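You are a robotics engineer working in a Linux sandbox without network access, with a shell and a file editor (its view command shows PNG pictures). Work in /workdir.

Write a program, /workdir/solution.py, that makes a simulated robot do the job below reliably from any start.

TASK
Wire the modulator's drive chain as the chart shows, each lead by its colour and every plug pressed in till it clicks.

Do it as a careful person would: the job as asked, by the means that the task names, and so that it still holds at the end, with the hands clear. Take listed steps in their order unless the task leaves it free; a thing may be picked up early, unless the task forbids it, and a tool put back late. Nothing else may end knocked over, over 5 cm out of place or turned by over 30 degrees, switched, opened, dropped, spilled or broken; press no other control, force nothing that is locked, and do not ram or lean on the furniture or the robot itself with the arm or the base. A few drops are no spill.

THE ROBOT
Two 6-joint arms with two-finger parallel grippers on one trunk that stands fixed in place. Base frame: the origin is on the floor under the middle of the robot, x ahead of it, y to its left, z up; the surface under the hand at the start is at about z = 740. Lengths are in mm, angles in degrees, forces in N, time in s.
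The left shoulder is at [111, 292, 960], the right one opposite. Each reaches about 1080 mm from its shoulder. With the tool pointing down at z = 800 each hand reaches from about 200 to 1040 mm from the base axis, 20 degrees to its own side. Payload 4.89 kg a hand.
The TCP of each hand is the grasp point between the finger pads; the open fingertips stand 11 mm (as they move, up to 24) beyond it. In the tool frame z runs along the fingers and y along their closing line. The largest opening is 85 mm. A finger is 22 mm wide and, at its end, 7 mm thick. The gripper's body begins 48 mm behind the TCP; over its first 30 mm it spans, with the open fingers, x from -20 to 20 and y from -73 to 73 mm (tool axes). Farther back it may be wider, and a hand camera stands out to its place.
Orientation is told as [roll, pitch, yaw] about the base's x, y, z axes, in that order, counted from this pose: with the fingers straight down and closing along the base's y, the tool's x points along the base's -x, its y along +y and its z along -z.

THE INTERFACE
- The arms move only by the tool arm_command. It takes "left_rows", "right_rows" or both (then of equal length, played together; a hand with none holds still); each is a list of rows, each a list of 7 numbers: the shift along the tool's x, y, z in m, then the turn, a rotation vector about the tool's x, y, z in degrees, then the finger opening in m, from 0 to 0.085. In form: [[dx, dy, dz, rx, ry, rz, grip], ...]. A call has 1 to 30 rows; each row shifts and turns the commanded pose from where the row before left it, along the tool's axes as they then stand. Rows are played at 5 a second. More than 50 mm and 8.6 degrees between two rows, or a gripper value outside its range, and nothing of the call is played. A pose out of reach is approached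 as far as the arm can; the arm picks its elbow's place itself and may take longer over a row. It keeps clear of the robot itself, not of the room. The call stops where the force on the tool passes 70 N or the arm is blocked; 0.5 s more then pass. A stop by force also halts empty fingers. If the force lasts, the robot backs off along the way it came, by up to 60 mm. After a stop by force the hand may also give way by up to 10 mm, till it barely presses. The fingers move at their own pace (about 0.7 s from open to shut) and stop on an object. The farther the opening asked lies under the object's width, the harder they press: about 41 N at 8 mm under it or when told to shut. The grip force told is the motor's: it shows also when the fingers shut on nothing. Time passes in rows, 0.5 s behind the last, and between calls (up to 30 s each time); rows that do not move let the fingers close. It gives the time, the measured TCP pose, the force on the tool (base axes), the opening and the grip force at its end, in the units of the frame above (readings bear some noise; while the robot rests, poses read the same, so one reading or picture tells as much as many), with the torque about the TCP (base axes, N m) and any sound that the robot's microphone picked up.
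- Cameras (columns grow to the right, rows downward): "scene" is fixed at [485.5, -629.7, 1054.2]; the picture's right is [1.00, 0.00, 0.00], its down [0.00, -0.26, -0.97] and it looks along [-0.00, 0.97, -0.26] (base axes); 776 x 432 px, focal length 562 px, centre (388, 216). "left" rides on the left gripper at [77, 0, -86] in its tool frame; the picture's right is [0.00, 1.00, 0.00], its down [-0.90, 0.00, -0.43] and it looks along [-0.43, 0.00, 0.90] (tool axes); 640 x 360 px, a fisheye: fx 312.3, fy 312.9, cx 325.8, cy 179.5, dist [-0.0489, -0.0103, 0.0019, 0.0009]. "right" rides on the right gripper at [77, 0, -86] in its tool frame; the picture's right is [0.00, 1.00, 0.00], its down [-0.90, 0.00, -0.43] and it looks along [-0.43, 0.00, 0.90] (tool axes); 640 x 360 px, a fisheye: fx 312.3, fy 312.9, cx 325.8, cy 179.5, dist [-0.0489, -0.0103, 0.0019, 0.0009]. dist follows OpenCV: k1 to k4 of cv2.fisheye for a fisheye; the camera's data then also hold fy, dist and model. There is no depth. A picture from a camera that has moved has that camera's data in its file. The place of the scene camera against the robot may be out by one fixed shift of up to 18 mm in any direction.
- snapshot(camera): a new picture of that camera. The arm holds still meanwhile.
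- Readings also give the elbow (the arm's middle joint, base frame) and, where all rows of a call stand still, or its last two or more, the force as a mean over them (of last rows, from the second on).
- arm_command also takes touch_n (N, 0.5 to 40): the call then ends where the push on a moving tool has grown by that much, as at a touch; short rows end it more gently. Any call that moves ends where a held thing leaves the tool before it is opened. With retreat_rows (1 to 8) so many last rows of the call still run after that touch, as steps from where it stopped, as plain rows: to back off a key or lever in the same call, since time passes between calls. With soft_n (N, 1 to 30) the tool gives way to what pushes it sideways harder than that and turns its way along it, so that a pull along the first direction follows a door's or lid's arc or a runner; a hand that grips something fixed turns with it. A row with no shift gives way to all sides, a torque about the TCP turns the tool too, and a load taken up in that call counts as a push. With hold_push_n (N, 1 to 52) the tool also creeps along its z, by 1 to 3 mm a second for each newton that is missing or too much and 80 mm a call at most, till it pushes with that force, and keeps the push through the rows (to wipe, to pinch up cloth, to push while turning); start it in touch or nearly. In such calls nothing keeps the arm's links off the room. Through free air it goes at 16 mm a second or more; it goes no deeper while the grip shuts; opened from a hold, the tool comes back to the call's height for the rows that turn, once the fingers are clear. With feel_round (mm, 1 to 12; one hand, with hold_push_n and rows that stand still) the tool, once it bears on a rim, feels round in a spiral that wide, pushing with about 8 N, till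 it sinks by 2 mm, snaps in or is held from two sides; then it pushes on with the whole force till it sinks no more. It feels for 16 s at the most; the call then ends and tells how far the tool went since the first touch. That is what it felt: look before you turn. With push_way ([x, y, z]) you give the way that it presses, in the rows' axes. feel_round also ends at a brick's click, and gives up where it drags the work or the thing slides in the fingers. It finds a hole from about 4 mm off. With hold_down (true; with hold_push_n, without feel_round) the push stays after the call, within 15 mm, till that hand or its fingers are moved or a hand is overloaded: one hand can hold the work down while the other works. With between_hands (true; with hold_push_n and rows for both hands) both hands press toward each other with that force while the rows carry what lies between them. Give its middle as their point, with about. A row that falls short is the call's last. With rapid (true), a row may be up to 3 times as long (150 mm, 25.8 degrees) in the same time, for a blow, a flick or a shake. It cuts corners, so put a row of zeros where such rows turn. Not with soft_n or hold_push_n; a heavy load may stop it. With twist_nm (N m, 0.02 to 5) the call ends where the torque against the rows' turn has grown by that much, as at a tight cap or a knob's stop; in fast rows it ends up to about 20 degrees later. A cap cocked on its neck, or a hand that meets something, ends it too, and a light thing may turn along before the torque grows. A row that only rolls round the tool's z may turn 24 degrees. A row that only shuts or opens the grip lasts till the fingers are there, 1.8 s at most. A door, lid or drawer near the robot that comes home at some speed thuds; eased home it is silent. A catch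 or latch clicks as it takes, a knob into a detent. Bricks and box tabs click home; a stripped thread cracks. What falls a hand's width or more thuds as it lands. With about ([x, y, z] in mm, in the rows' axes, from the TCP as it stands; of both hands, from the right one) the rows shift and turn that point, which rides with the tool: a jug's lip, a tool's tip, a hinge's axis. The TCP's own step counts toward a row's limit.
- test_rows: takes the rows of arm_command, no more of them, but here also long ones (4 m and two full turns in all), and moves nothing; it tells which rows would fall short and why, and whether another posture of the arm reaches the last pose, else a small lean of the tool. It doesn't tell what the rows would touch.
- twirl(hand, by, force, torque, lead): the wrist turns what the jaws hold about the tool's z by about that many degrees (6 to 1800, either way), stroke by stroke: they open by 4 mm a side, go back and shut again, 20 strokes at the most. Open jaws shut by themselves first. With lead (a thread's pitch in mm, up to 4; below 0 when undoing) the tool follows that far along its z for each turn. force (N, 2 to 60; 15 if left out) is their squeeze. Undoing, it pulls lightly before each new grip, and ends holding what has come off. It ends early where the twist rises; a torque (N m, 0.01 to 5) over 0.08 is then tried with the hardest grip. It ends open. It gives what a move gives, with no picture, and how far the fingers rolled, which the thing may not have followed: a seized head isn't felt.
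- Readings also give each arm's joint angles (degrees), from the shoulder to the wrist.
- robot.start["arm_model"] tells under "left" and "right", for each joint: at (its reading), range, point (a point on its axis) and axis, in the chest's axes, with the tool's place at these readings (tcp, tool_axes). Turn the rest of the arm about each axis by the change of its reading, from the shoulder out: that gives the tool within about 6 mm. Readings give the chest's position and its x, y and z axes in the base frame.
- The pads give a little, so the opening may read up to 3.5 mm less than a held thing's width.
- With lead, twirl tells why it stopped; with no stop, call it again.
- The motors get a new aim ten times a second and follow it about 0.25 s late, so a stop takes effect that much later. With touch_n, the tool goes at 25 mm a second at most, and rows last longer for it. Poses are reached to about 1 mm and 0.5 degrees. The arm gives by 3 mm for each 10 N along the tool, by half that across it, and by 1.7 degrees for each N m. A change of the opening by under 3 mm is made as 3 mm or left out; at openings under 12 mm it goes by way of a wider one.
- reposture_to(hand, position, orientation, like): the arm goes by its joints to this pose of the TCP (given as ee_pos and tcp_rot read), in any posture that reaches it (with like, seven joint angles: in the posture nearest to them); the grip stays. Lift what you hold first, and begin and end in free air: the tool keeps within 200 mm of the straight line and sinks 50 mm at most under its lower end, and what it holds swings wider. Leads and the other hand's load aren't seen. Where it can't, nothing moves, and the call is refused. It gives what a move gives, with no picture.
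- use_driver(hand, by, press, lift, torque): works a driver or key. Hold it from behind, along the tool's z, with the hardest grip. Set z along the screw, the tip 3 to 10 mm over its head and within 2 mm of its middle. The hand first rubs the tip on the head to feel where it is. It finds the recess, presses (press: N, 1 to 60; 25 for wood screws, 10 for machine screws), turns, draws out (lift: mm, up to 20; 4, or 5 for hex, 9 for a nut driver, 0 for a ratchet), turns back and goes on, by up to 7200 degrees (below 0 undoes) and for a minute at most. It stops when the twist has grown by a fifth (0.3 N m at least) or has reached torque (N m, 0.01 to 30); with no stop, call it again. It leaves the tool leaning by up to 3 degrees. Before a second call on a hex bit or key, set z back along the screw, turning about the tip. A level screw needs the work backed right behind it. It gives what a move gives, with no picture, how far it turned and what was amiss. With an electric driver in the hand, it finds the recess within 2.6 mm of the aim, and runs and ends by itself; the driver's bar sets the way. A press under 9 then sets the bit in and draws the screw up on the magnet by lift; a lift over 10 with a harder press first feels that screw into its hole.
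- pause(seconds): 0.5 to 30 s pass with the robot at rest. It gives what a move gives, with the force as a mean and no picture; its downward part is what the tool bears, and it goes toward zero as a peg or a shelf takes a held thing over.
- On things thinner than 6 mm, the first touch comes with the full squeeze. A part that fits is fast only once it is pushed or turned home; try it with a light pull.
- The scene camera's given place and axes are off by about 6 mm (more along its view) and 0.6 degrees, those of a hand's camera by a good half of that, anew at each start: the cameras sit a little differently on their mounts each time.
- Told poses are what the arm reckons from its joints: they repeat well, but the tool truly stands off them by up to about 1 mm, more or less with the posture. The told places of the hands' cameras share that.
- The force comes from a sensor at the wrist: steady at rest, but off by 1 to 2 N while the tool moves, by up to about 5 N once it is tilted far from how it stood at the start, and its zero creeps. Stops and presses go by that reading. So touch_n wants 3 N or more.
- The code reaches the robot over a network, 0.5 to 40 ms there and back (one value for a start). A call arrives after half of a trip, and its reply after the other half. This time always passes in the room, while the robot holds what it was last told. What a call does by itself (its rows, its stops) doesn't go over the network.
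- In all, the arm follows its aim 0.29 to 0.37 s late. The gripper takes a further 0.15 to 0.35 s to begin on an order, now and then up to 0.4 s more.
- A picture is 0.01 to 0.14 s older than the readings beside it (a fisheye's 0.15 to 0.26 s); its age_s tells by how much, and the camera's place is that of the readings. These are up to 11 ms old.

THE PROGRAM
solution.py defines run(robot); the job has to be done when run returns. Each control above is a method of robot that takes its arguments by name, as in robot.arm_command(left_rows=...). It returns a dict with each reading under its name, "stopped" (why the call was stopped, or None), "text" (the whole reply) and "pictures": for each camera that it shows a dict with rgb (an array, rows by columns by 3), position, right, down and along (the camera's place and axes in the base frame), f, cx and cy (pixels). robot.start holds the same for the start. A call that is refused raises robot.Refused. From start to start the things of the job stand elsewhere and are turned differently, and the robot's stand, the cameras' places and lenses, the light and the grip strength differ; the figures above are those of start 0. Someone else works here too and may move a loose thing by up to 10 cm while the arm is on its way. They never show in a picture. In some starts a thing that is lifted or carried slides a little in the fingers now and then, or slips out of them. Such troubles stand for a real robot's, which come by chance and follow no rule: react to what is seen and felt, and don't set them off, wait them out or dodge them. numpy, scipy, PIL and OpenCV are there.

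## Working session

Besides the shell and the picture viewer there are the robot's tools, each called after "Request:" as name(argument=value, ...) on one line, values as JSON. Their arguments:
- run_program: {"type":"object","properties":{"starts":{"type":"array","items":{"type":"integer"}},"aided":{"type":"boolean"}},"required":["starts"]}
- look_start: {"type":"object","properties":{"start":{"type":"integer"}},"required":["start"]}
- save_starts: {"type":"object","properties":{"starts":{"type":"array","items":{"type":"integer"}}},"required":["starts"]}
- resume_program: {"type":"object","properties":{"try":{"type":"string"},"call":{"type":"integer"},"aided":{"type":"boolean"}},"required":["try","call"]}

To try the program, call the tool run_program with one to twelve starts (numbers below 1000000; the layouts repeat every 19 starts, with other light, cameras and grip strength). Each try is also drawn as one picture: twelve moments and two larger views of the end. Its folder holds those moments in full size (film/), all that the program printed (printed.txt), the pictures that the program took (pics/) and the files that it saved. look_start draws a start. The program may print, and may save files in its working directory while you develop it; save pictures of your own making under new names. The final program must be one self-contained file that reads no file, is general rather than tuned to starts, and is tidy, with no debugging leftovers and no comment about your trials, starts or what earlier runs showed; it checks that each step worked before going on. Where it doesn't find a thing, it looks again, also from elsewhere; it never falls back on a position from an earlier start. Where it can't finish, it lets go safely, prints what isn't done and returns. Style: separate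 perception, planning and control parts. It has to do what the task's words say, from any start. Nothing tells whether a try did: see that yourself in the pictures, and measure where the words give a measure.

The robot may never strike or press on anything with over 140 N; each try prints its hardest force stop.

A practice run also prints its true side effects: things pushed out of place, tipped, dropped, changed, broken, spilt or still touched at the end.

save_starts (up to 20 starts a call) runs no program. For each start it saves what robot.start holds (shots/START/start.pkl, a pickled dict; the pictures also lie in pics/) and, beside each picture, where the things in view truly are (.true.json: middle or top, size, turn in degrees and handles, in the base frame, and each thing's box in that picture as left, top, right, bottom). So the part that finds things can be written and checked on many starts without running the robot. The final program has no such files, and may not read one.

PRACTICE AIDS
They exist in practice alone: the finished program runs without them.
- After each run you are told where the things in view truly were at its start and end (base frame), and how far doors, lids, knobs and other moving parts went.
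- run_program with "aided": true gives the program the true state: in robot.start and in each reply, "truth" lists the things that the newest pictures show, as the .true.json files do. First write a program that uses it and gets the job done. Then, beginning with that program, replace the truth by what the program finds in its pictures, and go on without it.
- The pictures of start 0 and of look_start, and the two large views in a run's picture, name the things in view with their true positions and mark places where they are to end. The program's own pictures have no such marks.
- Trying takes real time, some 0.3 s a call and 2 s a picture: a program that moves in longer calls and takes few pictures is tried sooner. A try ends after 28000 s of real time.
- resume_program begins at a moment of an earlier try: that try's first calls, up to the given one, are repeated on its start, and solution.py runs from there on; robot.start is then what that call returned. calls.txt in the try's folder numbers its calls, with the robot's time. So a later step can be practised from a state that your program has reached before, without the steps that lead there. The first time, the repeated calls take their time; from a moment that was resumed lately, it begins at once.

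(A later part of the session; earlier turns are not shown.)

```bash
cd /workdir && cat src/40_plan.py
```

```text
# ----------------------------------------------------------------------------------------------
# Planning
# ----------------------------------------------------------------------------------------------

class Bench:
    """The rail's place, what has been plugged in, and the room that arm and hand have."""

    def __init__(self, jacks, arm):
        self.arm = arm
        self.jacks = dict(zip(JACKS, jacks))
        self.origin = jacks[0] - MODULE_HEIGHT * UP
        self.along = unit(jacks[-1] - jacks[0])
        self.back = np.cross(UP, self.along)
        self.yaw = bearing(self.back)
        self.table_z = float(self.origin[2])
        self.plugged = set()
        self.clutter = []

    def point(self, along, back, height=0.0):
        return self.origin + along * self.along + back * self.back + height * UP

    def local(self, points):
        """Distances along the rail, behind the row of jacks and above the table."""
        offset = np.asarray(points) - self.origin
        return offset @ self.along, offset @ self.back, offset[..., 2]

    def off_rail(self, points):
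        """Level distances from the modules and from the plate that they stand on."""
        along, back, _ = self.local(points)
        beyond = np.abs(along - JACK_PLACES[-1] / 2) - JACK_PLACES[-1] / 2
        return (np.maximum(np.abs(back) - MODULE_DEPTH / 2, beyond - 31),
                np.maximum(np.abs(back) - PLATE_DEPTH / 2, beyond - 55))

    def ground(self, point):
        """The height of the table, the plate or the module under a point."""
        off_modules, off_plate = self.off_rail(point)
        return self.table_z + (MODULE_HEIGHT if off_modules < 0 else PLATE_HEIGHT if off_plate < 0 else 0.0)

    def open_jacks(self, colour):
        return [name for name in CHART[colour] if name not in self.plugged]

    def anchor(self, colour):
        """The jack that holds one end of a lead, or None."""
        return next((self.jacks[name] for name in CHART[colour] if name in self.plugged), None)

    def room(self, pose, opening):
        """How far hand and arm stay from table, rail, plugged-in plugs, clutter, chart and wall."""
        links = self.arm.links(pose)
        if links is None:
            return -100.0
        pads, rest = (pose.point(points) for points in hand_points(round(opening)))
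        points = np.vstack([pads, rest])
        along, back, height = self.local(points)
        off_modules, off_plate = self.off_rail(points)
        gaps = [np.maximum(off_modules, height - MODULE_HEIGHT + 4), np.maximum(off_plate, height - 0.5),
                height[len(pads):] - 10, np.maximum(70 + 0.5 * height - back, height - 285), along - LEFT_WALL - 15]
        for name in self.plugged:
            aside = np.hypot(along - JACKS[name], back)
            gaps.append(np.maximum(aside - PLUG_RADIUS - 2, height - MODULE_HEIGHT - PLUG_LENGTH))
        for top, distance in self.clutter:
            gaps.append(np.maximum(distance[top.cells(points)], height - 55))
        along, back, height = self.local(links)
        gaps += [along - LEFT_WALL - LINK_RADIUS - 15, height - LINK_RADIUS - 40,
                 np.maximum(70 + 0.5 * height - back, height - 285) - LINK_RADIUS]
        return float(min(gap.min() for gap in gaps))

    def eased(self, pose, opening, margin):
        """The pose, moved toward the middle of the free space as far as it takes to have room."""
        middle = self.point(230, -150, max(pose.place[2] - self.table_z, 150.0))
        for part in np.arange(0.0, 1.0, 0.03):
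            candidate = pose.moved(part * (middle - pose.place))
            if self.room(candidate, opening) >= margin:
                break
        return self.arm.untwisted(candidate)

    def viewpoint(self, target, distance, pitch, turn=0.0, slant=0.0):
        """A pose whose camera stands at this distance from the target, its line of sight slanted
        from the vertical away from the camera's side."""
        sight = np.sin(np.radians(slant)) * heading(self.yaw + turn) - np.cos(np.radians(slant)) * UP
        return self.eased(Pose.putting(CAMERA_PLACE, target - distance * sight, pitch, self.yaw + turn), WIDE_OPEN, 12)

    def route(self, start, goal, opening, height=170.0):
        """Poses that lead to the goal: straight where that is short, else at a height above the table."""
        goal = self.arm.untwisted(goal)
        first, last = (pose.moved(max(self.table_z + height - pose.place[2], 0.0) * UP) for pose in (start, goal))
        middle = self.point(230, -140, max(first.place[2], last.place[2]) - self.table_z)
        routes = [[first, last, goal], [first, Pose(middle, *start.angles), Pose(middle, *goal.angles), last, goal]]
        if level_distance(start.place, goal.place) < 120 and np.linalg.norm(goal.angles - start.angles) < 35:
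            routes.insert(0, [goal])
        enough = min(self.room(start, opening), self.room(goal, opening), 8.0) - 1.0
        return max(routes, key=lambda poses: min(enough, *(self.room(pose, opening)
                                                           for pose in start.steps_through(poses, 30.0, 12.0))))


class Grasp:
    """A way to take a plug or a cord: as the pads shut, their lowest edge lies at a point under it."""

    def __init__(self, point, pitch, yaw, opening, thickness):
        self.point, self.opening, self.thickness = np.asarray(point, float), opening, thickness
        self.edge = np.array([-PAD_HALF * np.sign(pitch), 0.0, pad_end(thickness)])
        self.pose = Pose.putting(self.edge, self.point, pitch, yaw)
        self.pin_turn = 180.0
        self.cost = 0.0

    def swept(self, below):
        """The points, up to a height above the pads' edge, that the pads pass as they shut."""
        box = ((-PAD_HALF, self.thickness / 2, self.edge[2] - 24), (PAD_HALF, self.opening / 2 + 9, self.edge[2]))
        points = box_points(box, 1.5)
        points = self.pose.point(np.vstack([points, points * [1, -1, 1]]))
        return points[points[:, 2] < self.point[2] + below]


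class Site:
    """What lies around a plug, for judging where the fingers can go."""

    def __init__(self, top, colour, plug, others):
        self.top, self.colour, self.plug = top, colour, plug
        self.cord = top.trace_cord(colour, plug, 170.0)
        self.plugs = top.footprint(others, 1.0)
        self.leads = np.max([top.maps[name] for name in CHART], axis=0) > 0.45
        self.own = top.footprint([plug], 2.5)
        foreign = np.max([top.maps[name] for name in CHART if name not in (colour, "yellow", "white")], axis=0)
        self.crossed = np.sum((foreign > 0.5) & top.footprint([plug], -2.0)) * top.step ** 2 > 12

    def _area(self, mask, points):
        hit = np.zeros(mask.shape, np.uint8)
        hit[self.top.cells(points)] = 1
        size = int(np.ceil(1.5 / self.top.step))
        return float(np.sum(mask & (cv2.dilate(hit, np.ones((size, size), np.uint8)) > 0)) * self.top.step ** 2)

    def crowding(self, grasp, above_cords):
        """The area (square mm) of other plugs and of cords that the pads would meet."""
        if grasp.thickness > 2 * CORD_RADIUS:
            plugs, own = self.plugs & ~self.own, self.own
        else:
            plugs, own = self.plugs | self.own, level_distance(self.top.grid, grasp.point) < 2
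            for point, way in self.cord:
                if level_distance(point, grasp.point) < 22:
                    own |= level_distance(self.top.grid, point) < 4.2
        area = self._area(plugs, grasp.swept(12.0))
        return area + (0.15 if above_cords else 1.0) * self._area(self.leads & ~own, grasp.swept(6.0))


def first_with_room(bench, site, grasps, tolerance):
    """The cheapest of the grasps, counting their crowding, that the hand has room for."""
    best = None
    for grasp in sorted(grasps, key=lambda g: g.cost):
        if best is not None and grasp.cost >= best.cost:
            break
        if min(bench.room(grasp.pose.moved(lift * UP), grasp.opening) for lift in (0, 70)) > 3:
            crowding = site.crowding(grasp, grasp.point[2] - bench.ground(grasp.point) > 2 * CORD_RADIUS)
            grasp.cost += crowding
            if crowding <= tolerance and (best is None or grasp.cost < best.cost):
                best = grasp
    return best


def opening_for(thickness, askew):
    return round(thickness + 8 + 0.55 * abs(askew))


def leaning_grasps(bench, plug):
    """Grasps from which a quarter turn of the hand brings the pin straight down."""
    point, grasps = plug.at(GRIP_BEHIND_TIP), []
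    for pitch in (45.0, 36.0):
        for askew in (0, 10, -10, 20, -20):
            grasps.append(Grasp([*point[:2], bench.ground(point)], pitch, bearing(-plug.way) + askew,
                                opening_for(2 * PLUG_RADIUS, askew), 2 * PLUG_RADIUS))
            grasps[-1].cost = 0.5 * abs(askew) + 0.7 * abs(pitch - 45)
    return grasps


def plugging_grasp(bench, site, tolerance):
    plug = site.plug
    lies_flat = abs(plug.way[2]) < 0.14 and plug.middle[2] - bench.ground(plug.middle) < PLUG_RADIUS + 4.5
    if not lies_flat or site.crossed and tolerance < 20:
        return None
    return first_with_room(bench, site, leaning_grasps(bench, plug), tolerance)


def shifting_grasp(bench, site, random):
    """Any grasp, on the plug or on its cord, that will do for moving the plug elsewhere."""
    plug, handles, grasps = site.plug, [], []
    for behind_tip in (25.0, 31.0, 18.0):
        point = plug.at(behind_tip)
        point[2] = max(point[2] - 5.5, bench.ground(point) + 2 * CORD_RADIUS + 0.7)
        handles.append((point, plug.way, 2 * PLUG_RADIUS, 0.3 * abs(behind_tip - 25)))
    for index, (point, way) in list(enumerate(site.cord))[3::3]:
        handles.append((np.r_[point[:2], bench.ground(point)], way, 2 * CORD_RADIUS, 25 + 0.5 * index))
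    for point, way, thickness, cost in handles:
        for pitch in (0.0, 20.0, -20.0, 35.0, -35.0, 48.0, 60.0):
            for askew in (0, 18, -18, 35, -35):
                for pin_turn in (180.0, 0.0):
                    grasp = Grasp(point, pitch, bearing(way) - pin_turn + askew, opening_for(thickness, askew), thickness)
                    grasp.pin_turn = pin_turn
                    grasp.cost = cost + 0.15 * abs(pitch) + 0.3 * abs(askew) + 10 * (pin_turn == 0) + random()
                    grasps.append(grasp)
    return first_with_room(bench, site, grasps, 150.0)


def free_table(bench, top, colour):
    """For each point of the table, how far the nearest thing is that isn't this lead."""
    along, back, _ = bench.local(top.grid)
    taken = np.max([top.maps[name] for name in CHART if name != colour], axis=0) > 0.4
    taken = cv2.morphologyEx(taken.astype(np.uint8), cv2.MORPH_OPEN, np.ones((2, 2), np.uint8)) > 0
    taken |= (bench.clutter[0][1] < 10) | (along < LEFT_EDGE + 20) | (back < FRONT_EDGE + 15)
    return top.distance_to(taken)


def parking_grasp(bench, top, colour, grasp, others):
    """The grasp's like at a free spot of the table where the plug will be easy to take."""
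    anchor, free, choices = bench.anchor(colour), free_table(bench, top, colour), []
    free = np.minimum(free, top.distance_to(top.footprint(others, 0.0)))
    on_cord = grasp.thickness < 2 * PLUG_RADIUS
    for along in np.arange(50.0, JACK_PLACES[-1] + 30, 12.0):
        for back in np.arange(-230.0, -120.0, 15.0):
            spot = bench.point(along, back)
            if anchor is None:
                way, cost = -bench.back, abs(level_distance(spot, grasp.point) - 90) / 8
            else:
                way, cost = unit((spot - anchor) * [1, 1, 0]), abs(level_distance(spot, anchor) - 185) / 3
                if level_distance(spot, anchor) > 215:
                    continue
            strip = spot + np.outer([-30, -15, 0, 15, 30], way)
            cost += 0.08 * abs(back + 185) - min(free[top.cells(strip)].min(), 35)
            choices.append((cost, spot - 35 * on_cord * way, way))
    for _, spot, way in sorted(choices, key=lambda choice: choice[0]):
        for turn in (0, 25, -25):
            point = np.r_[spot[:2], bench.table_z]
            goal = Grasp(point, grasp.pose.pitch, bearing(way) + turn - grasp.pin_turn, grasp.opening, grasp.thickness)
            later = leaning_grasps(bench, Plug(point + 35 * on_cord * way, heading(bearing(way) + turn)))[0]
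            if bench.room(goal.pose, goal.opening) > 4 and bench.room(later.pose, later.opening) > 8:
                return goal
    return None


def plan_landing(bench, top, colour):
    """The jack for a lead's first plug, and the spot on which its other plug is let down on the way."""
    free, choices = free_table(bench, top, colour), []
    for name in CHART[colour]:
        foot = np.r_[bench.jacks[name][:2], bench.table_z]
        for turn in np.arange(-45.0, 46.0, 5.0):
            way = heading(bench.yaw + 180 + turn)
            spot = foot + 235 * way
            along, back, _ = bench.local(spot)
            if 20 < along < JACK_PLACES[-1] + 20 and bench.room(Pose(spot + 410 * UP, 0, bench.yaw), 14) > 3:
                later = leaning_grasps(bench, Plug(foot + 160 * way, way))[0]
                strip = foot + np.outer(np.arange(120, 240, 10), way)
                cost = 0.25 * abs(abs(turn) - 22) - np.minimum(free[top.cells(strip)], 35).mean()
                choices.append((cost + 20 * (bench.room(later.pose, later.opening) < 8), name, spot))
    return min(choices, key=lambda choice: choice[0])[1:]


def plugging_angles(bench, name, pitch, tip):
    """The hand's angles for setting a plug into a jack: facing the rail if there is room for that."""
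    def room(turn):
        poses = (Pose.putting(tip, bench.jacks[name] + offset, pitch, bench.yaw + turn)
                 for offset in (-5 * UP, 60 * bench.back + 80 * UP))
        return min(10.0, *(bench.room(pose, 24) for pose in poses))

    return pitch, bench.yaw + max((0, 12, -12, 24, -24, 36, -36), key=room)


def pressing_angles(bench, name, yaw):
    """The hand's angles for pressing on a plug's back: as nearly upright as the room allows."""
    def room(lean):
        pose = Pose.putting([0, 0, PAD_END], bench.jacks[name] + 28 * UP, lean[0], yaw, lean[1])
        return min(4.0, bench.room(pose, 8))

    pitch, roll = max(((0, 0), (0, 4), (0, 7), (-5, 7), (0, 10), (-8, 10), (-8, 13)), key=room)
    return pitch, yaw, roll


def loop_path(bench, name, partner):
    """Places for a second plug's tip that leave the cord's loop behind the rail, clear of the jacks."""
    start, span = JACKS[partner], JACKS[name] - JACKS[partner]
    if abs(span) < 120:
        path = ((1, -90, 170), (1, 20, 220), (1, 60, 195), (1, 60, 110), (1, 25, 80))
    else:
        path = ((0.6, -90, 150), (0.6, 20, 190), (0.65, 55, 170), (0.85, 50, 110), (1, 15, 85))
    return [bench.point(start + part * span, back, height) for part, back, height in path]


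def search_pattern():
    """Offsets (behind, along) at which to try a pin, likeliest first."""
    offsets = [(back, along) for back in np.arange(-10.0, 10.1, 2.5) for along in (0.0, -2.5, 2.5)]
    return sorted(offsets, key=lambda offset: np.hypot(offset[0], 2.4 * offset[1]))[:19]
```

```bash
cd /workdir && cat src/50_hand.py src/60_scout.py src/70_job.py
```

```text
# ----------------------------------------------------------------------------------------------
# Control: one hand
# ----------------------------------------------------------------------------------------------

class Setback(Exception):
    """A step didn't work; the hand has to be freed and the bench looked over again."""


class Hand:
    """Moves one arm through poses in the base frame and keeps its last readings."""

    def __init__(self, robot, side):
        self.robot, self.side = robot, side
        self.clicks = 0
        self.aim = Pose(np.zeros(3), 0, 0)
        self._read(robot.start)
        self.aim, self.opening = self.pose, min(self.width, WIDE_OPEN)

    def _read(self, reply):
        roll, pitch, yaw = reply[self.side + "_tcp_rot"]
        self.pose = Pose(reply[self.side + "_ee_pos"], pitch, self.aim.yaw + wrap(yaw - self.aim.yaw), roll)
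        self.force = np.array(reply.get(self.side + "_mean force", reply[self.side + "_wrist_force"]), float)
        self.width = float(reply[self.side + "_width"])
        self.stopped = reply["stopped"]
        self.clicks += any(sound in str(reply.get("heard")) for sound in ("snap", "click"))

    def _play(self, steps, options):
        """Plays one call's rows and keeps track of the commanded pose, also where the call is stopped."""
        pairs = list(zip([self.aim, *steps], steps))
        rows = [[*map(float, a.axes.T @ (b.place - a.place) / 1000.0), *map(float, a.turn_to(b)), self.opening / 1000.0]
                for a, b in pairs]
        reply = self.robot.arm_command(**{self.side + "_rows": rows}, **options)
        self.aim = steps[-1]
        if reply["stopped"]:
            place = np.array(reply[self.side + "_ee_pos"])
            line = [a.toward(b, part) for a, b in pairs for part in np.linspace(0, 1, 21)]
            self.aim = min(line, key=lambda pose: np.linalg.norm(pose.place - place))
        self._read(reply)
        if self.stopped and "row's line" not in self.stopped:
            self.aim = self.pose

    def follow(self, poses, step=40.0, rest=0, loaded=False, **options):
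        """Goes through the poses and rests for some rows; False if it was stopped or fell short."""
        steps = self.aim.steps_through(poses, step, 7.5)
        steps += steps[-1:] * rest
        for first in range(0, len(steps), 30):
            self._play(steps[first:first + 30], options)
            if self.stopped:
                return False
        miss = np.linalg.norm(self.pose.place - self.aim.place), np.linalg.norm(self.pose.turn_to(self.aim))
        if not loaded and (miss[0] > 4.0 or miss[1] > 2.0):
            self.aim = self.pose
            return miss[0] < 12.0 and miss[1] < 6.0
        return True

    def go(self, poses, **options):
        """Like follow, for a way that has to be free."""
        if not self.follow(poses, **options):
            raise Setback("the hand didn't get there: " + str(self.stopped))

    def shift(self, by, **options):
        return self.follow([self.aim.moved(by)], **options)

    def feel(self, by, newtons, step=1.5):
        """Moves slowly; True if it met something on the way."""
        self.shift(by, step=step, touch_n=newtons)
        return bool(self.stopped)

    def grip(self, opening, loaded=False):
        self.opening = float(opening)
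        self.shift(np.zeros(3), rest=2, loaded=loaded)

    def picture(self):
        return self.robot.snapshot(camera=self.side)["pictures"][self.side]


# ----------------------------------------------------------------------------------------------
# Control: looking
# ----------------------------------------------------------------------------------------------

class Scout:
    """Carries the hand's camera about to find the rail, the plugs and what lies around them."""

    def __init__(self, hand, arm):
        self.hand, self.arm = hand, arm
        self.mount = self.bench = self.table_tint = self.top = None
        self.plugs = {}
        self.not_plugs = []

    def travel(self, goal, opening):
        self.hand.opening = opening
        self.hand.go(self.bench.route(self.hand.aim, goal, opening), rest=2)

    def look(self):
        hand = self.hand
        view = View(hand.picture(), self.mount)
        if self.table_tint is None:
            strip = np.array([[self.bench.point(along, back) for along in range(0, 500, 5)]
                              for back in range(-280, -80, 5)])
            self.table_tint = np.median(tints(view.sample(view.rgb, strip))[view.shows(strip)], axis=0)
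        view.maps = colour_maps(view.rgb, self.table_tint)
        view.maps["open"] = finger_mask(view, hand.pose, min(hand.width, WIDE_OPEN))
        return view

    def look_from(self, pose):
        self.travel(pose, WIDE_OPEN)
        return self.look()

    def find_rail(self):
        """Finds the row of jacks from above, then measures it and the camera's mount from close by."""
        views = []
        for x, y in ((560, 300), (640, 120), (700, 300), (500, 120)):
            self.hand.follow([Pose([x, y, 1030], 10, 0)], rest=2)
            views.append(View(self.hand.picture()))
            rough = find_jack_row(views[-1:])
            rough = find_jack_row(views) if rough is None else rough
            if rough is None:
                continue
            self.bench, pictures = Bench(rough, self.arm), []
            for index, pitch, turn, slant in ((1, 20, 0, 5), (2, -35, 0, 45), (3, 5, 50, 20), (5, 30, 0, -15),
                                              (7, 5, -50, 20), (7, -35, 0, 45), (8, 15, 0, 10)):
                self.travel(self.bench.viewpoint(rough[index], 205.0, pitch, turn, slant), WIDE_OPEN)
                pictures.append(self.hand.picture())
            found = calibrate(pictures, rough)
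            if found is not None:
                self.mount, self.bench = found[0], Bench(found[1], self.arm)
                note("rail", found[1][0], self.bench.yaw)
                return True
        return False

    def survey(self):
        """Looks over the table in front of the rail for lying plugs and for things in the way."""
        bench = self.bench
        stations = (50.0, 270.0, 490.0) if bench.local(self.hand.aim.place)[0] < 270 else (490.0, 270.0, 50.0)
        views = [self.look_from(bench.viewpoint(bench.point(along, -125), 370.0, 22)) for along in stations]
        corners = np.array([bench.point(along, back) for along in (-150, 720) for back in (-330, 90)])
        (x0, y0, _), (x1, y1, _) = corners.min(axis=0), corners.max(axis=0)
        self.top = TopView(views, (x0, x1), (y0, y1), bench.table_z + CORD_RADIUS, 1.0)
        for colour in CHART:
            found = []
            for view in views if bench.open_jacks(colour) else []:
                for rough in spot_plugs(view, colour, (x0, x1), view.eye[1] + np.array([-190, 190]),
                                        bench.table_z + PLUG_RADIUS):
                    if bench.off_rail(rough.middle)[0] > 5 and not any(
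                            name == colour and level_distance(place, rough.middle) < 8 for name, place in self.not_plugs):
                        plug = fit_plug([view], colour, rough, False)
                        plug.score += rough.score
                        found.append(plug)
            self.plugs[colour] = [plug for plug in distinct(found) if plug.score > 1.1][:len(bench.open_jacks(colour))]
        bulky = self.top.bulky(sum(self.plugs.values(), []))
        along, back, _ = bench.local(self.top.grid)
        bulky &= (back > FRONT_EDGE + 20) & (along > LEFT_EDGE + 30) & ((back < -75) | (along > JACK_PLACES[-1] + 75))
        bench.clutter = [(self.top, self.top.distance_to(bulky))]
        note("survey", {c[0]: [(*np.round(bench.local(p.middle)[:2]).astype(int), int(bearing(-p.way))) for p in v] for c, v in self.plugs.items() if bench.open_jacks(c)})

    def site(self, colour, plug, top=None):
        others = [other for other in sum(self.plugs.values(), []) if level_distance(other.middle, plug.middle) > 9]
        return Site(top or self.top, colour, plug, others)

    def inspect(self, colour, rough):
        """Measures a plug from two near views and gives its site."""
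        bench = self.bench
        main = bench.viewpoint(rough.middle + 15 * bench.back, 195.0, 20)
        side = unit(np.cross(UP, rough.way))
        side *= np.sign(side @ (bench.point(250, -200) - rough.middle)) or 1.0
        views = [self.look_from(pose) for pose in (bench.eased(main.moved(80 * side), WIDE_OPEN, 12), main)]
        x, y, z = rough.middle
        near = [plug for view in views[::-1] for plug in spot_plugs(view, colour, (x - 60, x + 60), (y - 60, y + 60), z)
                if level_distance(plug.middle, rough.middle) < 14]
        plug = max((fit_plug(views, colour, guess, True) for guess in near[:3]), key=lambda p: p.score, default=None)
        if plug is None or plug.score < 0.4:
            self.not_plugs.append((colour, rough.middle))
            raise Setback("no plug lies there")
        note("inspect", colour, bench.local(plug.middle), bearing(-plug.way), "rise", np.degrees(np.arcsin(plug.way[2])), plug.score)
        return self.site(colour, plug, TopView(views[1:], (x - 150, x + 150), (y - 150, y + 150),
                                               bench.table_z + CORD_RADIUS, 0.5))


# ----------------------------------------------------------------------------------------------
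# Control: handling a plug
# ----------------------------------------------------------------------------------------------

class Handler:
    """Takes, carries, sets down and plugs in; a step that doesn't work raises Setback."""

    def __init__(self, hand, scout):
        self.hand, self.scout, self.bench = hand, scout, scout.bench
        self.grasp = self.colour = None

    def take(self, colour, grasp):
        hand, bench = self.hand, self.bench
        pose = bench.arm.untwisted(grasp.pose)
        shutting = (pad_end(grasp.thickness) - pad_end(grasp.opening)) * np.cos(np.radians(pose.pitch))
        on_ground = grasp.point[2] - bench.ground(grasp.point) < 1
        self.scout.travel(pose.moved(60 * UP), grasp.opening)
        hand.shift(pose.place - hand.pose.place + 60 * UP)
        blocked = hand.feel(-44 * UP, 4, 5.0) or hand.feel((-20.0 - shutting if on_ground else -16.0) * UP, 4)
        height = hand.pose.point(grasp.edge)[2] + shutting - grasp.point[2]
        note("touch", blocked, height, "pitch", pose.pitch, "yaw", pose.yaw, "cost", grasp.cost, grasp.thickness)
        if height - (0.0 if on_ground else shutting) > 2.2:
            raise Setback("something lies under a finger")
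        if blocked:
            hand.shift((0.6 + shutting) * UP)
        hand.grip(0.0)
        note("grip", hand.width)
        if not grasp.thickness - 3 < hand.width < grasp.thickness + 2:
            hand.grip(grasp.opening)
            raise Setback("the fingers didn't shut on it")
        self.grasp, self.colour = grasp, colour

    def held_plug(self):
        """The plug's pose in the tool frame, as the camera sees it between the fingers."""
        pose = self.hand.pose
        way = -heading(pose.yaw)
        guess = Plug(pose.point(self.grasp.edge) + (PLUG_RADIUS - 0.8) * UP + (GRIP_BEHIND_TIP - PLUG_LENGTH / 2) * way, way)
        plug = fit_held_plug(self.scout.look(), self.colour, guess)
        further = (plug.middle - guess.middle) @ way
        note("held", further, plug.score)
        if plug.score < 0.3 or not -5 < further < 4:
            raise Setback("the plug doesn't sit well in the fingers")
        return Plug((plug.middle - pose.place) @ pose.axes, way @ pose.axes)

    def carry(self, poses, guarded=True):
        """Moves with something in the fingers; guarded, it goes slowly and stops if the cord pulls."""
        hand = self.hand
        poses = [self.bench.arm.untwisted(pose) for pose in poses]
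        tilt = max(abs(pose.pitch - hand.aim.pitch) for pose in poses)
        hand.go(poses, rest=1, step=20.0, **({"touch_n": 5.0 + tilt / 15.0} if guarded else {}))
        if hand.width < self.grasp.thickness - 3:
            raise Setback("it slipped out of the fingers")

    def set_down(self, goal):
        hand, bench = self.hand, self.bench
        line = np.linspace(hand.aim.place, goal.pose.place, 12)
        height = 150.0 if bench.off_rail(line)[0].min() < 25 else 85.0
        self.carry(bench.route(hand.aim, goal.pose.moved(35 * UP), goal.thickness, height))
        hand.feel(-22 * UP, 4, 4.0) or hand.feel(-16 * UP, 3.5)
        hand.shift(1.0 * UP)
        self.let_go()

    def let_go(self):
        hand = self.hand
        hand.grip(min(max(hand.width + 9.0, 16.0), WIDE_OPEN))
        self.grasp = None
        hand.feel(60 * UP, 12, 5.0)

    def bring_first(self, held, name, spot, other):
        """Lifts the whole lead, lets its other plug down on the spot and brings the held one over its jack."""
        hand, bench = self.hand, self.bench
        angles = plugging_angles(bench, name, self.grasp.pose.pitch - 90, held.at(0))
        jack, way = bench.jacks[name], unit((bench.jacks[name] - spot) * [1, 1, 0])

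        def upright(place):
            return bench.eased(Pose(place, 0, bench.yaw), 14, 8)

        self.carry([hand.aim.moved(70 * UP)])
        over = np.r_[other[:2], bench.table_z]
        self.carry(bench.route(hand.aim, upright(over + 200 * UP), 14, 130.0), guarded=False)
        self.carry([upright(over + 410 * UP)])
        self.carry([upright(spot + 410 * UP)], guarded=False)
        hand.grip(0.0)
        self.scout.look()
        self.carry([upright(spot + 345 * UP + 15 * way), upright(spot + 290 * UP + 110 * way),
                    upright(spot + 235 * UP + 190 * way), Pose.putting(held.at(0), jack + 90 * UP - 25 * way, *angles)],
                   guarded=False)

    def bring_second(self, held, name, partner):
        hand, bench = self.hand, self.bench
        angles = plugging_angles(bench, name, self.grasp.pose.pitch - 90, held.at(0))
        self.carry([hand.aim.moved(70 * UP)])
        middle = hand.aim.point(held.middle)
        along, back, _ = bench.local(middle)
        start = bench.eased(Pose.putting(held.middle, bench.point(along, min(back, -100), 110), *angles), 14, 5)
        self.carry(bench.route(hand.aim, start, 14, 110.0), guarded=False)
        self.carry([bench.eased(Pose.putting(held.at(0), place, *angles), 14, 3) for place in loop_path(bench, name, partner)])

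    def set_in(self, held, name):
        """Sweeps cords off the jack with the pin, feels for the hole and pushes the pin part way in."""
        hand, bench = self.hand, self.bench
        jack, angles, clicks = bench.jacks[name], hand.aim.angles, hand.clicks
        push = -UP + 0.12 * heading(hand.aim.yaw)

        def at(back, along, height):
            return Pose.putting(held.at(0), jack + back * bench.back + along * bench.along + height * UP, *angles)

        def tip_height():
            return hand.pose.point(held.at(0))[2] - jack[2]

        top = np.inf
        for back, along in ((-15, 0), (-9, 9), (-9, -9)):
            self.carry([at(back, along, 14)])
            if hand.feel(-20 * UP, 4, 1.2):
                top = min(top, tip_height())
            if top < 2.2:
                break
        note("top", top)
        if not -3.5 < top < 6:
            raise Setback("the plug has slid in the fingers")
        sag = hand.aim.place - hand.pose.place
        hand.follow([at(back, along, top + 1.3).moved(sag)]
                    + [at(-15 * x, 8 * y, top + 1.3).moved(sag) for x, y, _ in map(heading, range(0, 391, 30))],
                    step=5.0, touch_n=4.5)
        self.scout.look()
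        for back, along in search_pattern():
            goal = at(back, along, top + 2.0)
            self.carry([goal.moved(hand.aim.place - hand.pose.place)], guarded=False)
            hand.shift(goal.place - hand.pose.place, rest=2)
            rest, pushed = hand.force, 0.0
            for step in (4.5, 1.5, 1.5, 1.5, 1.5, 1.5, 1.5):
                hand.shift(step * push, step=1.5, rest=2, loaded=True)
                pushed += step
                depth, force = top - tip_height(), hand.force[2] - rest[2]
                if hand.clicks > clicks or depth > 6 or force > (13.0 if depth > 0.6 else 7.5):
                    break
            note(" probe", (back, along), "depth", depth, "force", hand.force - rest)
            if hand.clicks > clicks or depth > 2.3:
                hand.shift(-0.3 * max(force - 2, 0.0) * push, rest=1, loaded=True)
                return depth
            hand.shift(-pushed * push, step=3.0, loaded=True)
        raise Setback("the pin didn't find the hole")

    def press_home(self, name, depth):
        """Turns the opened fingers upright round the standing plug and presses on its taper till it clicks."""
        hand, bench = self.hand, self.bench
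        jack, clicks = bench.jacks[name], hand.clicks
        start = hand.aim
        goal = Pose.putting([0, 0, PAD_END], jack + (PLUG_LENGTH - depth - 1.5) * UP,
                            *pressing_angles(bench, name, start.yaw))
        hand.go([goal.moved(3 * UP)], step=5.0, rest=1)
        hand.shift(goal.place - hand.pose.place, rest=1)
        rest = hand.force
        hand.grip(5.0, loaded=True)
        while hand.clicks == clicks and not hand.stopped:
            height, force = hand.pose.point([0, 0, PAD_END])[2] - jack[2], hand.force[2] - rest[2]
            if force > 56 or height < 22:
                break
            hand.shift(-2.2 * UP, step=1.1, rest=2, loaded=True)
        note("press", hand.clicks > clicks, "last", locals().get("height"), locals().get("force"), hand.force - rest, hand.width)
        hand.shift(0.4 * max(hand.force[2] - rest[2], 0.0) * UP, step=4.0, loaded=True)
        return hand.clicks > clicks

    def plug_in(self, colour, grasp, other):
        hand, bench = self.hand, self.bench
        self.take(colour, grasp)
        held = self.held_plug()
        if bench.anchor(colour) is None:
            name, spot = plan_landing(bench, self.scout.top, colour)
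            note("landing", name, bench.local(spot)[:2])
            self.bring_first(held, name, spot, other)
        else:
            name, = bench.open_jacks(colour)
            self.bring_second(held, name, *set(CHART[colour]) - {name})
        clicks = hand.clicks
        depth = self.set_in(held, name)
        hand.grip(24.0, loaded=True)
        self.grasp = None
        done = hand.clicks > clicks or self.press_home(name, depth)
        self.let_go()
        note("RESULT", colour[0] + ("1" if bench.anchor(colour) is None else "2"), "ok" if done else "NOCLICK")
        bench.plugged.add(name)

    def shift_lead(self, colour, grasp, others):
        goal = parking_grasp(self.bench, self.scout.top, colour, grasp, others)
        if goal is None:
            raise Setback("there is no free spot for the plug")
        note("shift to", self.bench.local(goal.point)[:2], goal.pose.yaw)
        self.take(colour, grasp)
        self.scout.look()
        self.set_down(goal)
        note("RESULT", colour[0], "shifted")

    def free_hand(self):
        """Lays down whatever is still held, on a free spot if it can, and lifts the hand clear."""
        hand = self.hand
        if self.grasp is not None and hand.width > self.grasp.thickness - 3:
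            goal = parking_grasp(self.bench, self.scout.top, self.colour, self.grasp, [])
            try:
                if goal is not None:
                    return self.set_down(goal)
            except Setback:
                pass
            if hand.width > self.grasp.thickness - 3:
                hand.feel((self.bench.ground(hand.pose.place) - hand.pose.point(self.grasp.edge)[2]) * UP, 4, 3.0)
        return self.let_go()


# ----------------------------------------------------------------------------------------------
# The job
# ----------------------------------------------------------------------------------------------

class Job:
    def __init__(self, robot):
        self.hand, self.idle_hand = Hand(robot, "left"), Hand(robot, "right")
        self.scout = Scout(self.hand, Arm(robot.start))
        self.handler = None
        self.tries = dict.fromkeys(CHART, 0)
        self.must_shift = None
        self.random = np.random.default_rng(0).random

    def choose(self):
        """The plug to deal with next: a begun lead first, then the chart's order as far as plugs lie handy."""
        bench, choices = self.scout.bench, []
        for order, colour in enumerate(CHART):
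            low, high = sorted(JACKS[name] for name in CHART[colour])
            covers = any(all(low < JACKS[name] < high for name in CHART[other]) and bench.open_jacks(other) for other in CHART)
            for plug in self.scout.plugs[colour] if self.tries[colour] < 9 else []:
                grasp = plugging_grasp(bench, self.scout.site(colour, plug), 25.0)
                cost = (40.0 if grasp is None else grasp.cost) + 5 * order + 50 * covers
                choices.append((cost - 200 * (bench.anchor(colour) is not None) + 15 * self.tries[colour] * self.random(),
                                colour, plug))
        return min(choices, key=lambda choice: choice[0])[1:] if choices else None

    def work_on(self, colour, rough):
        scout, bench = self.scout, self.scout.bench
        site = scout.inspect(colour, rough)
        others = [plug for plug in scout.plugs[colour] if plug is not rough]
        grasp = plugging_grasp(bench, site, 8.0 + 5 * self.tries[colour]) if self.must_shift != colour else None
        self.must_shift = colour if grasp is not None else None
        if grasp is not None:
            self.handler.plug_in(colour, grasp, (others[0] if others else rough).at(60))
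            self.tries[colour], self.must_shift = 0, None
            return
        grasp = shifting_grasp(bench, site, lambda: 8 * self.tries[colour] * self.random())
        if grasp is None:
            raise Setback("the fingers can't get at the plug")
        self.handler.shift_lead(colour, grasp, others)
        self.tries[colour] += 1

    def run(self):
        scout = self.scout
        self.idle_hand.follow([Pose([380, -560, 1080], 0, 0)])
        if not scout.find_rail():
            return
        self.handler = Handler(self.hand, scout)
        while len(scout.bench.plugged) < len(JACKS):
            scout.survey()
            choice = self.choose()
            if choice is None:
                break
            try:
                self.work_on(*choice)
            except Setback as setback:
                note("RESULT", choice[0][0], "SETBACK:", str(setback)[:70])
                self.tries[choice[0]] += 1
                self.handler.free_hand()
        for along in (120, 380):
            scout.look_from(scout.bench.viewpoint(scout.bench.point(along, 0, 36), 260.0, -5, 0, 25))


def run(robot):
    Job(robot).run()
```

```bash
cd /workdir && cat src/20_rail.py src/30_plugs.py; cat dev/build.sh dev/dbg.py dev/show.py; ls runs; nproc
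```

```text
# ----------------------------------------------------------------------------------------------
# Perception: the rail and its jacks
# ----------------------------------------------------------------------------------------------

def jack_score(rgb, step):
    """How much each pixel of a top view looks like a dark hole inside a gold ring."""
    smooth = cv2.GaussianBlur(rgb, (0, 0), 0.8 / step)
    red, blue = smooth[..., 0], smooth[..., 2]
    gold = (red - blue) / (red + blue + 20.0)
    brighter, golden = [], []
    for angle in np.arange(0, 360, 30):
        dx, dy = heading(angle)[:2] * 5.2 / step
        shift = np.array([[1, 0, dx], [0, 1, dy]], np.float32)
        ring = cv2.warpAffine(np.dstack([red, gold]), shift, red.shape[::-1])
        brighter.append((ring[..., 0] - red) / (ring[..., 0] + 30.0))
        golden.append(ring[..., 1])
    contrast = np.sort(brighter, axis=0)[1]
    return np.maximum(contrast, 0) * np.clip(np.median(golden, axis=0) / 0.3, 0, 1)


def find_jack_row(views):
    """The rough places of all jacks, from the row of gold rings that matches their spacing."""
    grid = level_grid((350, 950), (-300, 750), TABLE_Z + MODULE_HEIGHT, 1.0)
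    score = np.max([jack_score(view.sample(view.rgb, grid), 1.0) * view.shows(grid) for view in views], axis=0)
    rows, cols = peaks(score.astype(np.float32), 0.12, 6)
    spots = grid[rows[:40], cols[:40]]
    best, best_count = None, 0.0
    for a in spots:
        for b in spots:
            span = np.linalg.norm(b - a)
            if span < 100 or b[1] > a[1]:
                continue
            gaps = JACK_PLACES[None, :] - JACK_PLACES[:, None]
            for i, j in zip(*np.nonzero(np.abs(gaps / span - 1.0) < 0.04)):
                jacks = a + np.outer((JACK_PLACES - JACK_PLACES[i]) / gaps[i, j], b - a)
                miss = np.linalg.norm(jacks[:, None] - spots[None], axis=-1).min(axis=1)
                count = np.sum(np.clip(1.0 - (miss / 4.0) ** 2, 0, 1))
                if count > best_count:
                    best, best_count = jacks, count
    return best if best_count >= 5.0 else None


def sight_jack(view, jack, reach):
    """The pixel of the jack's middle if it shows plainly within reach of where it is expected."""
    ray = jack - view.eye
    if not view.shows(jack, 14) or -ray[2] < 0.3 * np.linalg.norm(ray):
        return None
    step, half = 0.4, reach + 10.0
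    grid = level_grid((jack[0] - half, jack[0] + half), (jack[1] - half, jack[1] + half), jack[2], step)
    patch = view.sample(view.rgb, grid)
    score = jack_score(patch, step) * (np.linalg.norm(grid - jack, axis=-1) < reach)
    if score.max() < 0.25:
        return None
    middle = grid[np.unravel_index(np.argmax(score), score.shape)]
    red = patch[..., 0]
    for _ in range(4):
        off = np.linalg.norm(grid - middle, axis=-1)
        ring, hole = np.median(red[np.abs(off - 5.2) < 0.8]), red[off < 1.5].mean()
        dark = np.clip((ring - red) / max(ring - hole, 1.0) - 0.25, 0, 0.5) * (off < 4.8)
        if dark.sum() < 1.0:
            return None
        middle = np.tensordot(dark, grid, 2) / dark.sum()
    return view.project(middle)


def calibrate(pictures, rough_jacks):
    """The camera mount's error and the jacks' places that together explain all pictures, or None."""
    def jacks_of(rail):
        return rail[:3] + np.outer(JACK_PLACES, heading(rail[3]))

    def misfit(values):
        views, jacks = [View(picture, values[:7]) for picture in pictures], jacks_of(values[7:])
        errors = [(views[k].project(jacks[j]) - pixel) / 0.4 for k, j, pixel in sightings]
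        return np.concatenate(errors + [values[:7] / [4, 4, 5, 0.4, 0.4, 0.4, 0.3]])

    row = rough_jacks[-1] - rough_jacks[0]
    first = rough_jacks.mean(axis=0) - unit(row) * JACK_PLACES.mean()
    values = np.r_[np.zeros(7), first, bearing(row)]
    for reach in (12.0, 6.0, 3.0):
        sightings = []
        for k, picture in enumerate(pictures):
            view = View(picture, values[:7])
            for j, jack in enumerate(jacks_of(values[7:])):
                pixel = sight_jack(view, jack, reach) if np.linalg.norm(jack - view.eye) < 330 else None
                if pixel is not None:
                    sightings.append((k, j, pixel))
        if len(sightings) < 14:
            return None
        fit = least_squares(misfit, values, loss="soft_l1")
        values = fit.x
    if np.median(np.abs(fit.fun[:-7])) > 1.2:
        return None
    return values[:7], jacks_of(values[7:]) - RING_HEIGHT * UP


# ----------------------------------------------------------------------------------------------
# Perception: plugs and cords
# ----------------------------------------------------------------------------------------------

def tints(rgb):
    """Log ratios of red and of blue to green, which shading hardly changes."""
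    logs = np.log(rgb + 8.0)
    return np.stack([logs[..., 0] - logs[..., 1], logs[..., 2] - logs[..., 1]], -1)


def colour_maps(rgb, table_tint):
    """For each lead colour, for gold and for the bare table: how much each pixel looks like it."""
    rgb = cv2.GaussianBlur(rgb, (0, 0), 0.6)
    reddish, bluish = np.moveaxis(tints(rgb) - table_tint, -1, 0)
    lit = ramp(rgb.max(axis=-1), 22.0, 40.0)
    blue = np.log(rgb[..., 2] + 8.0)
    bare = (np.abs(reddish) < 0.1) & (bluish > -0.2) & (bluish < 0.07) & (lit > 0.99)
    level = np.median(blue[bare] if bare.any() else blue)
    bare &= blue > level - 0.7
    for _ in range(2):
        weight = cv2.GaussianBlur(bare.astype(np.float32), (0, 0), 18) + 1e-4
        ground = (cv2.GaussianBlur(blue * bare, (0, 0), 18) + 1e-4 * level) / weight
        bare &= np.abs(blue - ground + 0.05) < 0.2
    neutral = ramp(reddish, -0.3, -0.2) * ramp(reddish, 0.1, 0.03) * ramp(bluish, -0.04, 0.04) * ramp(bluish, 0.45, 0.35)
    maps = {
        "red": ramp(reddish, 0.25, 0.7) * ramp(bluish, -0.45, -0.15) * lit,
        "yellow": ramp(bluish, -0.15, -0.5) * ramp(reddish, -0.2, -0.05) * ramp(reddish, 0.4, 0.25) * lit,
        "green": ramp(reddish, -0.12, -0.45) * ramp(bluish, 0.05, -0.1) * lit,
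        "blue": ramp(bluish, 0.28, 0.55) * ramp(reddish, -0.08, -0.2) * lit,
        "white": ramp(blue - ground, 0.04, 0.2) * neutral,
        "gold": ramp(bluish, -0.12, -0.4) * ramp(reddish, -0.05, 0.08) * ramp(reddish, 0.75, 0.55) * lit,
        "orange": ramp(bluish, -0.12, -0.4) * ramp(reddish, 0.14, 0.24) * ramp(reddish, 0.75, 0.55) * lit,
        "table": ramp(np.abs(reddish), 0.16, 0.1) * ramp(np.abs(bluish + 0.04), 0.22, 0.14) * ramp(blue - ground, -0.8, -0.6),
    }
    maps["table"] = maps["table"] * (1.0 - maps["white"])
    return {name: values.astype(np.float32) for name, values in maps.items()}


class Plug:
    """A plug's pose: its middle and the way that its pin points."""

    def __init__(self, middle, way, score=0.0):
        self.middle, self.way, self.score = np.asarray(middle, float), unit(way), float(score)

    def at(self, behind_tip):
        return self.middle + self.way * (PLUG_LENGTH / 2 - behind_tip)


def plug_templates(angle):
    """Weights on the body's colour and on gold for a plug seen from above, at 1 mm a pixel."""
    x, y = np.mgrid[-28:29, -28:29].astype(np.float32)
    way = heading(angle)
    s, t = PLUG_LENGTH / 2 - (x * way[0] + y * way[1]), np.abs(y * way[0] - x * way[1])
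    radius = np.interp(s, [TAPER_FROM, PLUG_LENGTH], [PLUG_RADIUS, END_RADIUS])
    body = (s > COLLAR_TO + 1) & (s < PLUG_LENGTH - 1) & (t < radius - 1.5)
    beside = (s > COLLAR_FROM) & (s < PLUG_LENGTH + 4) & (t > radius + 1.5) & (t < 12)
    ahead = (s > 1) & (s < COLLAR_FROM - 1.5) & (t < 8)
    cord = (s > PLUG_LENGTH + 1) & (s < PLUG_LENGTH + 6) & (t < 1.6)
    collar = (s > COLLAR_FROM + 0.5) & (s < COLLAR_TO - 0.5) & (t < PLUG_RADIUS - 1)

    def mean(mask):
        return mask.astype(np.float32) / mask.sum()

    return 0.6 * mean(body) + 0.15 * mean(cord) - 0.5 * mean(beside) - 0.25 * mean(ahead), \
        0.3 * mean(collar) - 0.15 * mean(ahead)


def spot_plugs(view, colour, x_range, y_range, z):
    """Rough poses of the plugs of one colour that lie about level at height z, best first."""
    grid = level_grid(x_range, y_range, z, 1.0)
    seen = view.shows(grid).astype(np.float32)
    body, gold = view.sample(view.maps[colour], grid) * seen, view.sample(view.maps["gold"], grid) * seen
    angles = np.arange(0, 360, 15)
    scores = np.array([cv2.filter2D(body, -1, on_body) + cv2.filter2D(gold, -1, on_gold)
                       for on_body, on_gold in map(plug_templates, angles)])
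    best = scores.max(axis=0)
    return distinct([Plug(grid[r, c], heading(angles[scores[:, r, c].argmax()]), best[r, c])
                     for r, c in zip(*peaks(best, 0.55, 5))])[:5]


def distinct(plugs):
    """The plugs, best first, without those that overlap a better one."""
    kept = []
    for plug in sorted(plugs, key=lambda p: -p.score):
        body = np.array([plug.at(s) for s in (12, 20, 28, 36)])[:, None, :2]
        if all(np.linalg.norm(body - np.array([other.at(s) for s in range(6, 42, 3)])[:, :2], axis=-1).min() > 9
               for other in kept):
            kept.append(plug)
    return kept


def plug_match(view, colour, middles, ways):
    """How well the edges of a plug at each of these poses lie on the view's colour edges (0 to 1)."""
    sight = unit(view.eye - middles)
    side = unit(np.cross(ways, sight))
    face = np.cross(side, ways)
    ahead = np.sign(np.sum(sight * ways, -1))[:, None]
    whole = view.maps.setdefault(colour + " plug", np.maximum(view.maps[colour], view.maps["gold"]))

    def value(image, s, t, height):
        s, t, height = (np.broadcast_to(v, (len(middles), np.shape(s + t)[-1]))[..., None] for v in (s, t, height))
        points = middles[:, None] + (PLUG_LENGTH / 2 - s) * ways[:, None] + t * side[:, None] + height * face[:, None]
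        return view.sample(image, points)

    def edge(image, s, t, height, ds, dt):
        steps = [value(image, s - k * ds, t - k * dt, height) - value(image, s + k * ds, t + k * dt, height)
                 for k in (0.6, 1.5)]
        return np.mean(steps, axis=(0, 2))

    s = np.tile(np.arange(COLLAR_FROM + 1.5, PLUG_LENGTH, 2.0), 2)
    sign = np.repeat([-1.0, 1.0], len(s) // 2)
    sides = edge(whole, s, sign * np.interp(s, [TAPER_FROM, PLUG_LENGTH], [PLUG_RADIUS, END_RADIUS]), 0.0, 0.0, sign)
    t = np.array([-5.5, -4.5, -3.5, -2.5, 2.5, 3.5, 4.5, 5.5])
    arc = np.sqrt(PLUG_RADIUS ** 2 - t ** 2)
    front = edge(whole, np.full(8, COLLAR_FROM), t, -ahead * arc, -1.0, 0.0)
    seam = edge(view.maps["orange" if colour == "yellow" else "gold"], np.full(8, COLLAR_TO), t, arc, 1.0, 0.0)
    if colour != "yellow":
        seam = (seam + edge(view.maps[colour], np.full(8, COLLAR_TO), t, arc, -1.0, 0.0)) / 2
    return 0.6 * sides + 0.2 * front + 0.2 * seam


def fit_plug(views, colour, guess, free_height):
    """The pose near the guess that best matches the views; one view fits a level plug at the guess's height."""
    def poses(values):
        yaw, rise = np.radians(values[:, 3]), np.radians(values[:, 4])
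        return values[:, :3], np.stack([np.cos(yaw) * np.cos(rise), np.sin(yaw) * np.cos(rise), np.sin(rise)], -1)

    best = np.array([*guess.middle, bearing(guess.way), np.degrees(np.arcsin(guess.way[2]))])
    spread = np.array([2.5, 2.5, 3.0 * free_height, 7.0, 9.0 * free_height])
    random = np.random.default_rng(0)
    for _ in range(9):
        trials = best + spread * random.standard_normal((250, 5))
        trials[0] = best
        scores = np.mean([plug_match(view, colour, *poses(trials)) for view in views], axis=0)
        top = np.argsort(-scores)[:8]
        best, spread = trials[top].mean(axis=0), spread * 0.7
    middle, way = poses(best[None])
    return Plug(middle[0], way[0], scores[top[0]])


def fit_held_plug(view, colour, guess):
    """The plug between the fingers, which may sit farther in or out than guessed."""
    middles = guess.middle + np.outer(np.arange(-14.0, 14.1, 0.5), guess.way)
    scores = plug_match(view, colour, middles, np.tile(guess.way, (len(middles), 1)))
    return Plug(middles[scores.argmax()], guess.way, scores.max())


def finger_mask(view, pose, opening):
    """1 where the view is free of the hand's own fingers and inside the lens' circle."""
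    height, width = view.picture["rgb"].shape[:2]
    mask = np.zeros((height, width), np.uint8)
    cv2.circle(mask, (width // 2, height // 2), int(0.48 * width), 1, -1)
    for box in hand_boxes(opening)[:8]:
        pixels = view.project(pose.point(box_points(box + [[-1.5] * 3, [1.5] * 3], 12.0)))
        cv2.fillConvexPoly(mask, cv2.convexHull(np.round(pixels).astype(np.int32)), 0)
    return mask.astype(np.float32)


class TopView:
    """Colour maps of a level patch, each point taken from the view that sees it most squarely."""

    def __init__(self, views, x_range, y_range, z, step):
        self.grid, self.step = level_grid(x_range, y_range, z, step), step
        steep = np.array([unit(view.eye - self.grid)[..., 2] * (view.sample(view.maps["open"], self.grid) > 0.99)
                          for view in views])
        choice, self.seen = steep.argmax(axis=0), steep.max(axis=0) > 0.3
        self.maps = {}
        for name in (*CHART, "table"):
            layers = np.array([view.sample(view.maps[name], self.grid) for view in views])
            self.maps[name] = np.take_along_axis(layers, choice[None], 0)[0] * self.seen

    def cells(self, points):
        index = np.round((np.asarray(points)[..., :2] - self.grid[0, 0, :2]) / self.step).astype(int)
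        index = np.clip(index, 0, np.array(self.grid.shape[:2]) - 1)
        return index[..., 0], index[..., 1]

    def footprint(self, plugs, margin):
        mask = np.zeros(self.grid.shape[:2], np.uint8)
        for plug in plugs:
            ends = [tuple(int(v) for v in self.cells(plug.at(s))[::-1]) for s in (5, PLUG_LENGTH - 5)]
            cv2.line(mask, *ends, 1, int(2 * (PLUG_RADIUS + margin) / self.step))
        return mask > 0

    def distance_to(self, mask):
        return cv2.distanceTransform((~mask).astype(np.uint8), cv2.DIST_L2, 5) * self.step

    def bulky(self, plugs):
        """Where something stands that is wider than any plug or cord."""
        other = ((self.maps["table"] < 0.5) & self.seen & ~self.footprint(plugs, 5.0)).astype(np.uint8)
        size = int(15 / self.step) | 1
        return cv2.morphologyEx(other, cv2.MORPH_OPEN, np.ones((size, size), np.uint8)) > 0

    def trace_cord(self, colour, plug, length):
        """Points every 5 mm along the cord behind a plug, each with the cord's way toward the plug."""
        point, way, trace = plug.at(PLUG_LENGTH), unit(plug.way * [1, 1, 0]), []
        while len(trace) < length / 5.0:
            turns = np.arange(-40.0, 41.0, 4.0)
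            ways = np.array([heading(bearing(way) + turn) for turn in turns])
            ahead = point - ways[:, None] * np.arange(3.0, 10.0)[:, None]
            support = np.mean([self.maps[colour][self.cells(ahead + aside * np.cross(UP, ways)[:, None])]
                               for aside in (-1, 0, 1)], axis=(0, 2)) - np.abs(turns) / 400
            if support.max() < 0.25:
                break
            way = ways[support.argmax()]
            point = point - 5.0 * way
            trace.append((point, way))
        return trace
#!/bin/bash
# usage: build.sh [extra files]
cd /workdir; cat src/*.py "$@" > solution.py; cat src/*.py > dev/sol.py; python3 -m py_compile solution.py


import sys as _sys, traceback as _tb, pickle as _pk
_log=open('log.txt','w',buffering=1); _state={'t':0,'calls':0,'pic':0,'truth':None}
def _f(v):
    if isinstance(v,np.ndarray) and v.ndim==0: v=float(v)
    if isinstance(v,(float,np.floating)): return '%.2f'%v if abs(v)<2 else '%.1f'%v
    if isinstance(v,(np.ndarray,list,tuple)): return '['+' '.join(_f(x) for x in v)+']'
    if isinstance(v,dict): return '{'+', '.join(f'{k}:{_f(x)}' for k,x in v.items())+'}'
    return str(v)
def note(*a):
    print('t%.0f c%d p%d'%(_state['t'],_state['calls'],_state['pic']),*[_f(x) for x in a],file=_log)
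class _Spy:
    def __init__(s,r): s.r=r; s.start=r.start; s.Refused=r.Refused
    def __getattr__(s,n):
        def call(**k):
            r=getattr(s.r,n)(**k); _state['calls']+=1; _state['t']=r.get('t',_state['t'])
            if n=='snapshot':
                _state['pic']+=1
                _shots.append({'n':_state['pic'],'call':_state['calls'],'truth':r.get('truth'),'last':_state.get('last'),'cam':k['camera']})
            if n=='arm_command':
                _state['last']={a:b for a,b in r.items() if a.startswith('left_')}
                odd=[(a,b) for a,b in r.items() if not a.startswith(('left_','right_','chest','left joints','right joints','hardest','stops so')) and a not in('text','truth','pictures','t','stopped')]
                odd=[a+' '+str(b) for a,b in odd if not a.startswith('stopped') and a!='heard']
                if odd or (r['stopped'] and 'as was asked' not in r['stopped']) or r.get('heard') not in (None,'snap'): note('   !',str(r['stopped'])[:130],odd,r.get('heard'))
                if any('leant' in o for o in odd): note('RESULT','LEANT')
            return r
        return call
_shots=[]
_run=run
def run(robot):
    import builtins
    _p=builtins.print
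    try: _run(_Spy(robot))
    except Exception:
        _log.write(_tb.format_exc()); _p(_tb.format_exc()[-350:])
    _pk.dump(_shots,open('shots.pkl','wb'))
    _p(' '.join(l.split('RESULT')[1].strip()+';' for l in open('log.txt') if 'RESULT' in l))
import sys,glob,cv2,numpy as np
run=sys.argv[1]; cols=int(sys.argv[2]); sc=float(sys.argv[3])
fs=sorted([f for f in glob.glob(f'/workdir/runs/{run}/pics/*.png') if not f.split('/')[-1].startswith('000_')],key=lambda f:int(f.split('/')[-1].split('_')[0]))
ims=[]
for a in sys.argv[4:]:
    if ':' in a:
        r,a=a.split(':'); g=sorted([f for f in glob.glob(f'/workdir/runs/{r}/pics/*.png') if not f.split('/')[-1].startswith('000_')],key=lambda f:int(f.split('/')[-1].split('_')[0]))
    else: g=fs; r=''
    n=int(a); im=cv2.imread(g[n-1 if n>0 else n]); im=cv2.resize(im,(int(640*sc),int(360*sc)),interpolation=cv2.INTER_AREA if sc<1 else cv2.INTER_CUBIC)
    cv2.putText(im,r+' '+a,(5,18),0,0.6,(255,0,255),2); ims.append(im)
while len(ims)%cols: ims.append(np.zeros_like(ims[0]))
cv2.imwrite('/workdir/tmp/a.png',np.vstack([np.hstack(ims[i:i+cols]) for i in range(0,len(ims),cols)]))
002_start1
003_start0
004_start0
005_start0
006_start0
007_start0
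007_start11
007_start16
007_start5
007_start6
007_start9
008_start0
009_start0
009_start14
009_start8
010_start8
011_start0
011_start14
011_start8
012_start8
2
```

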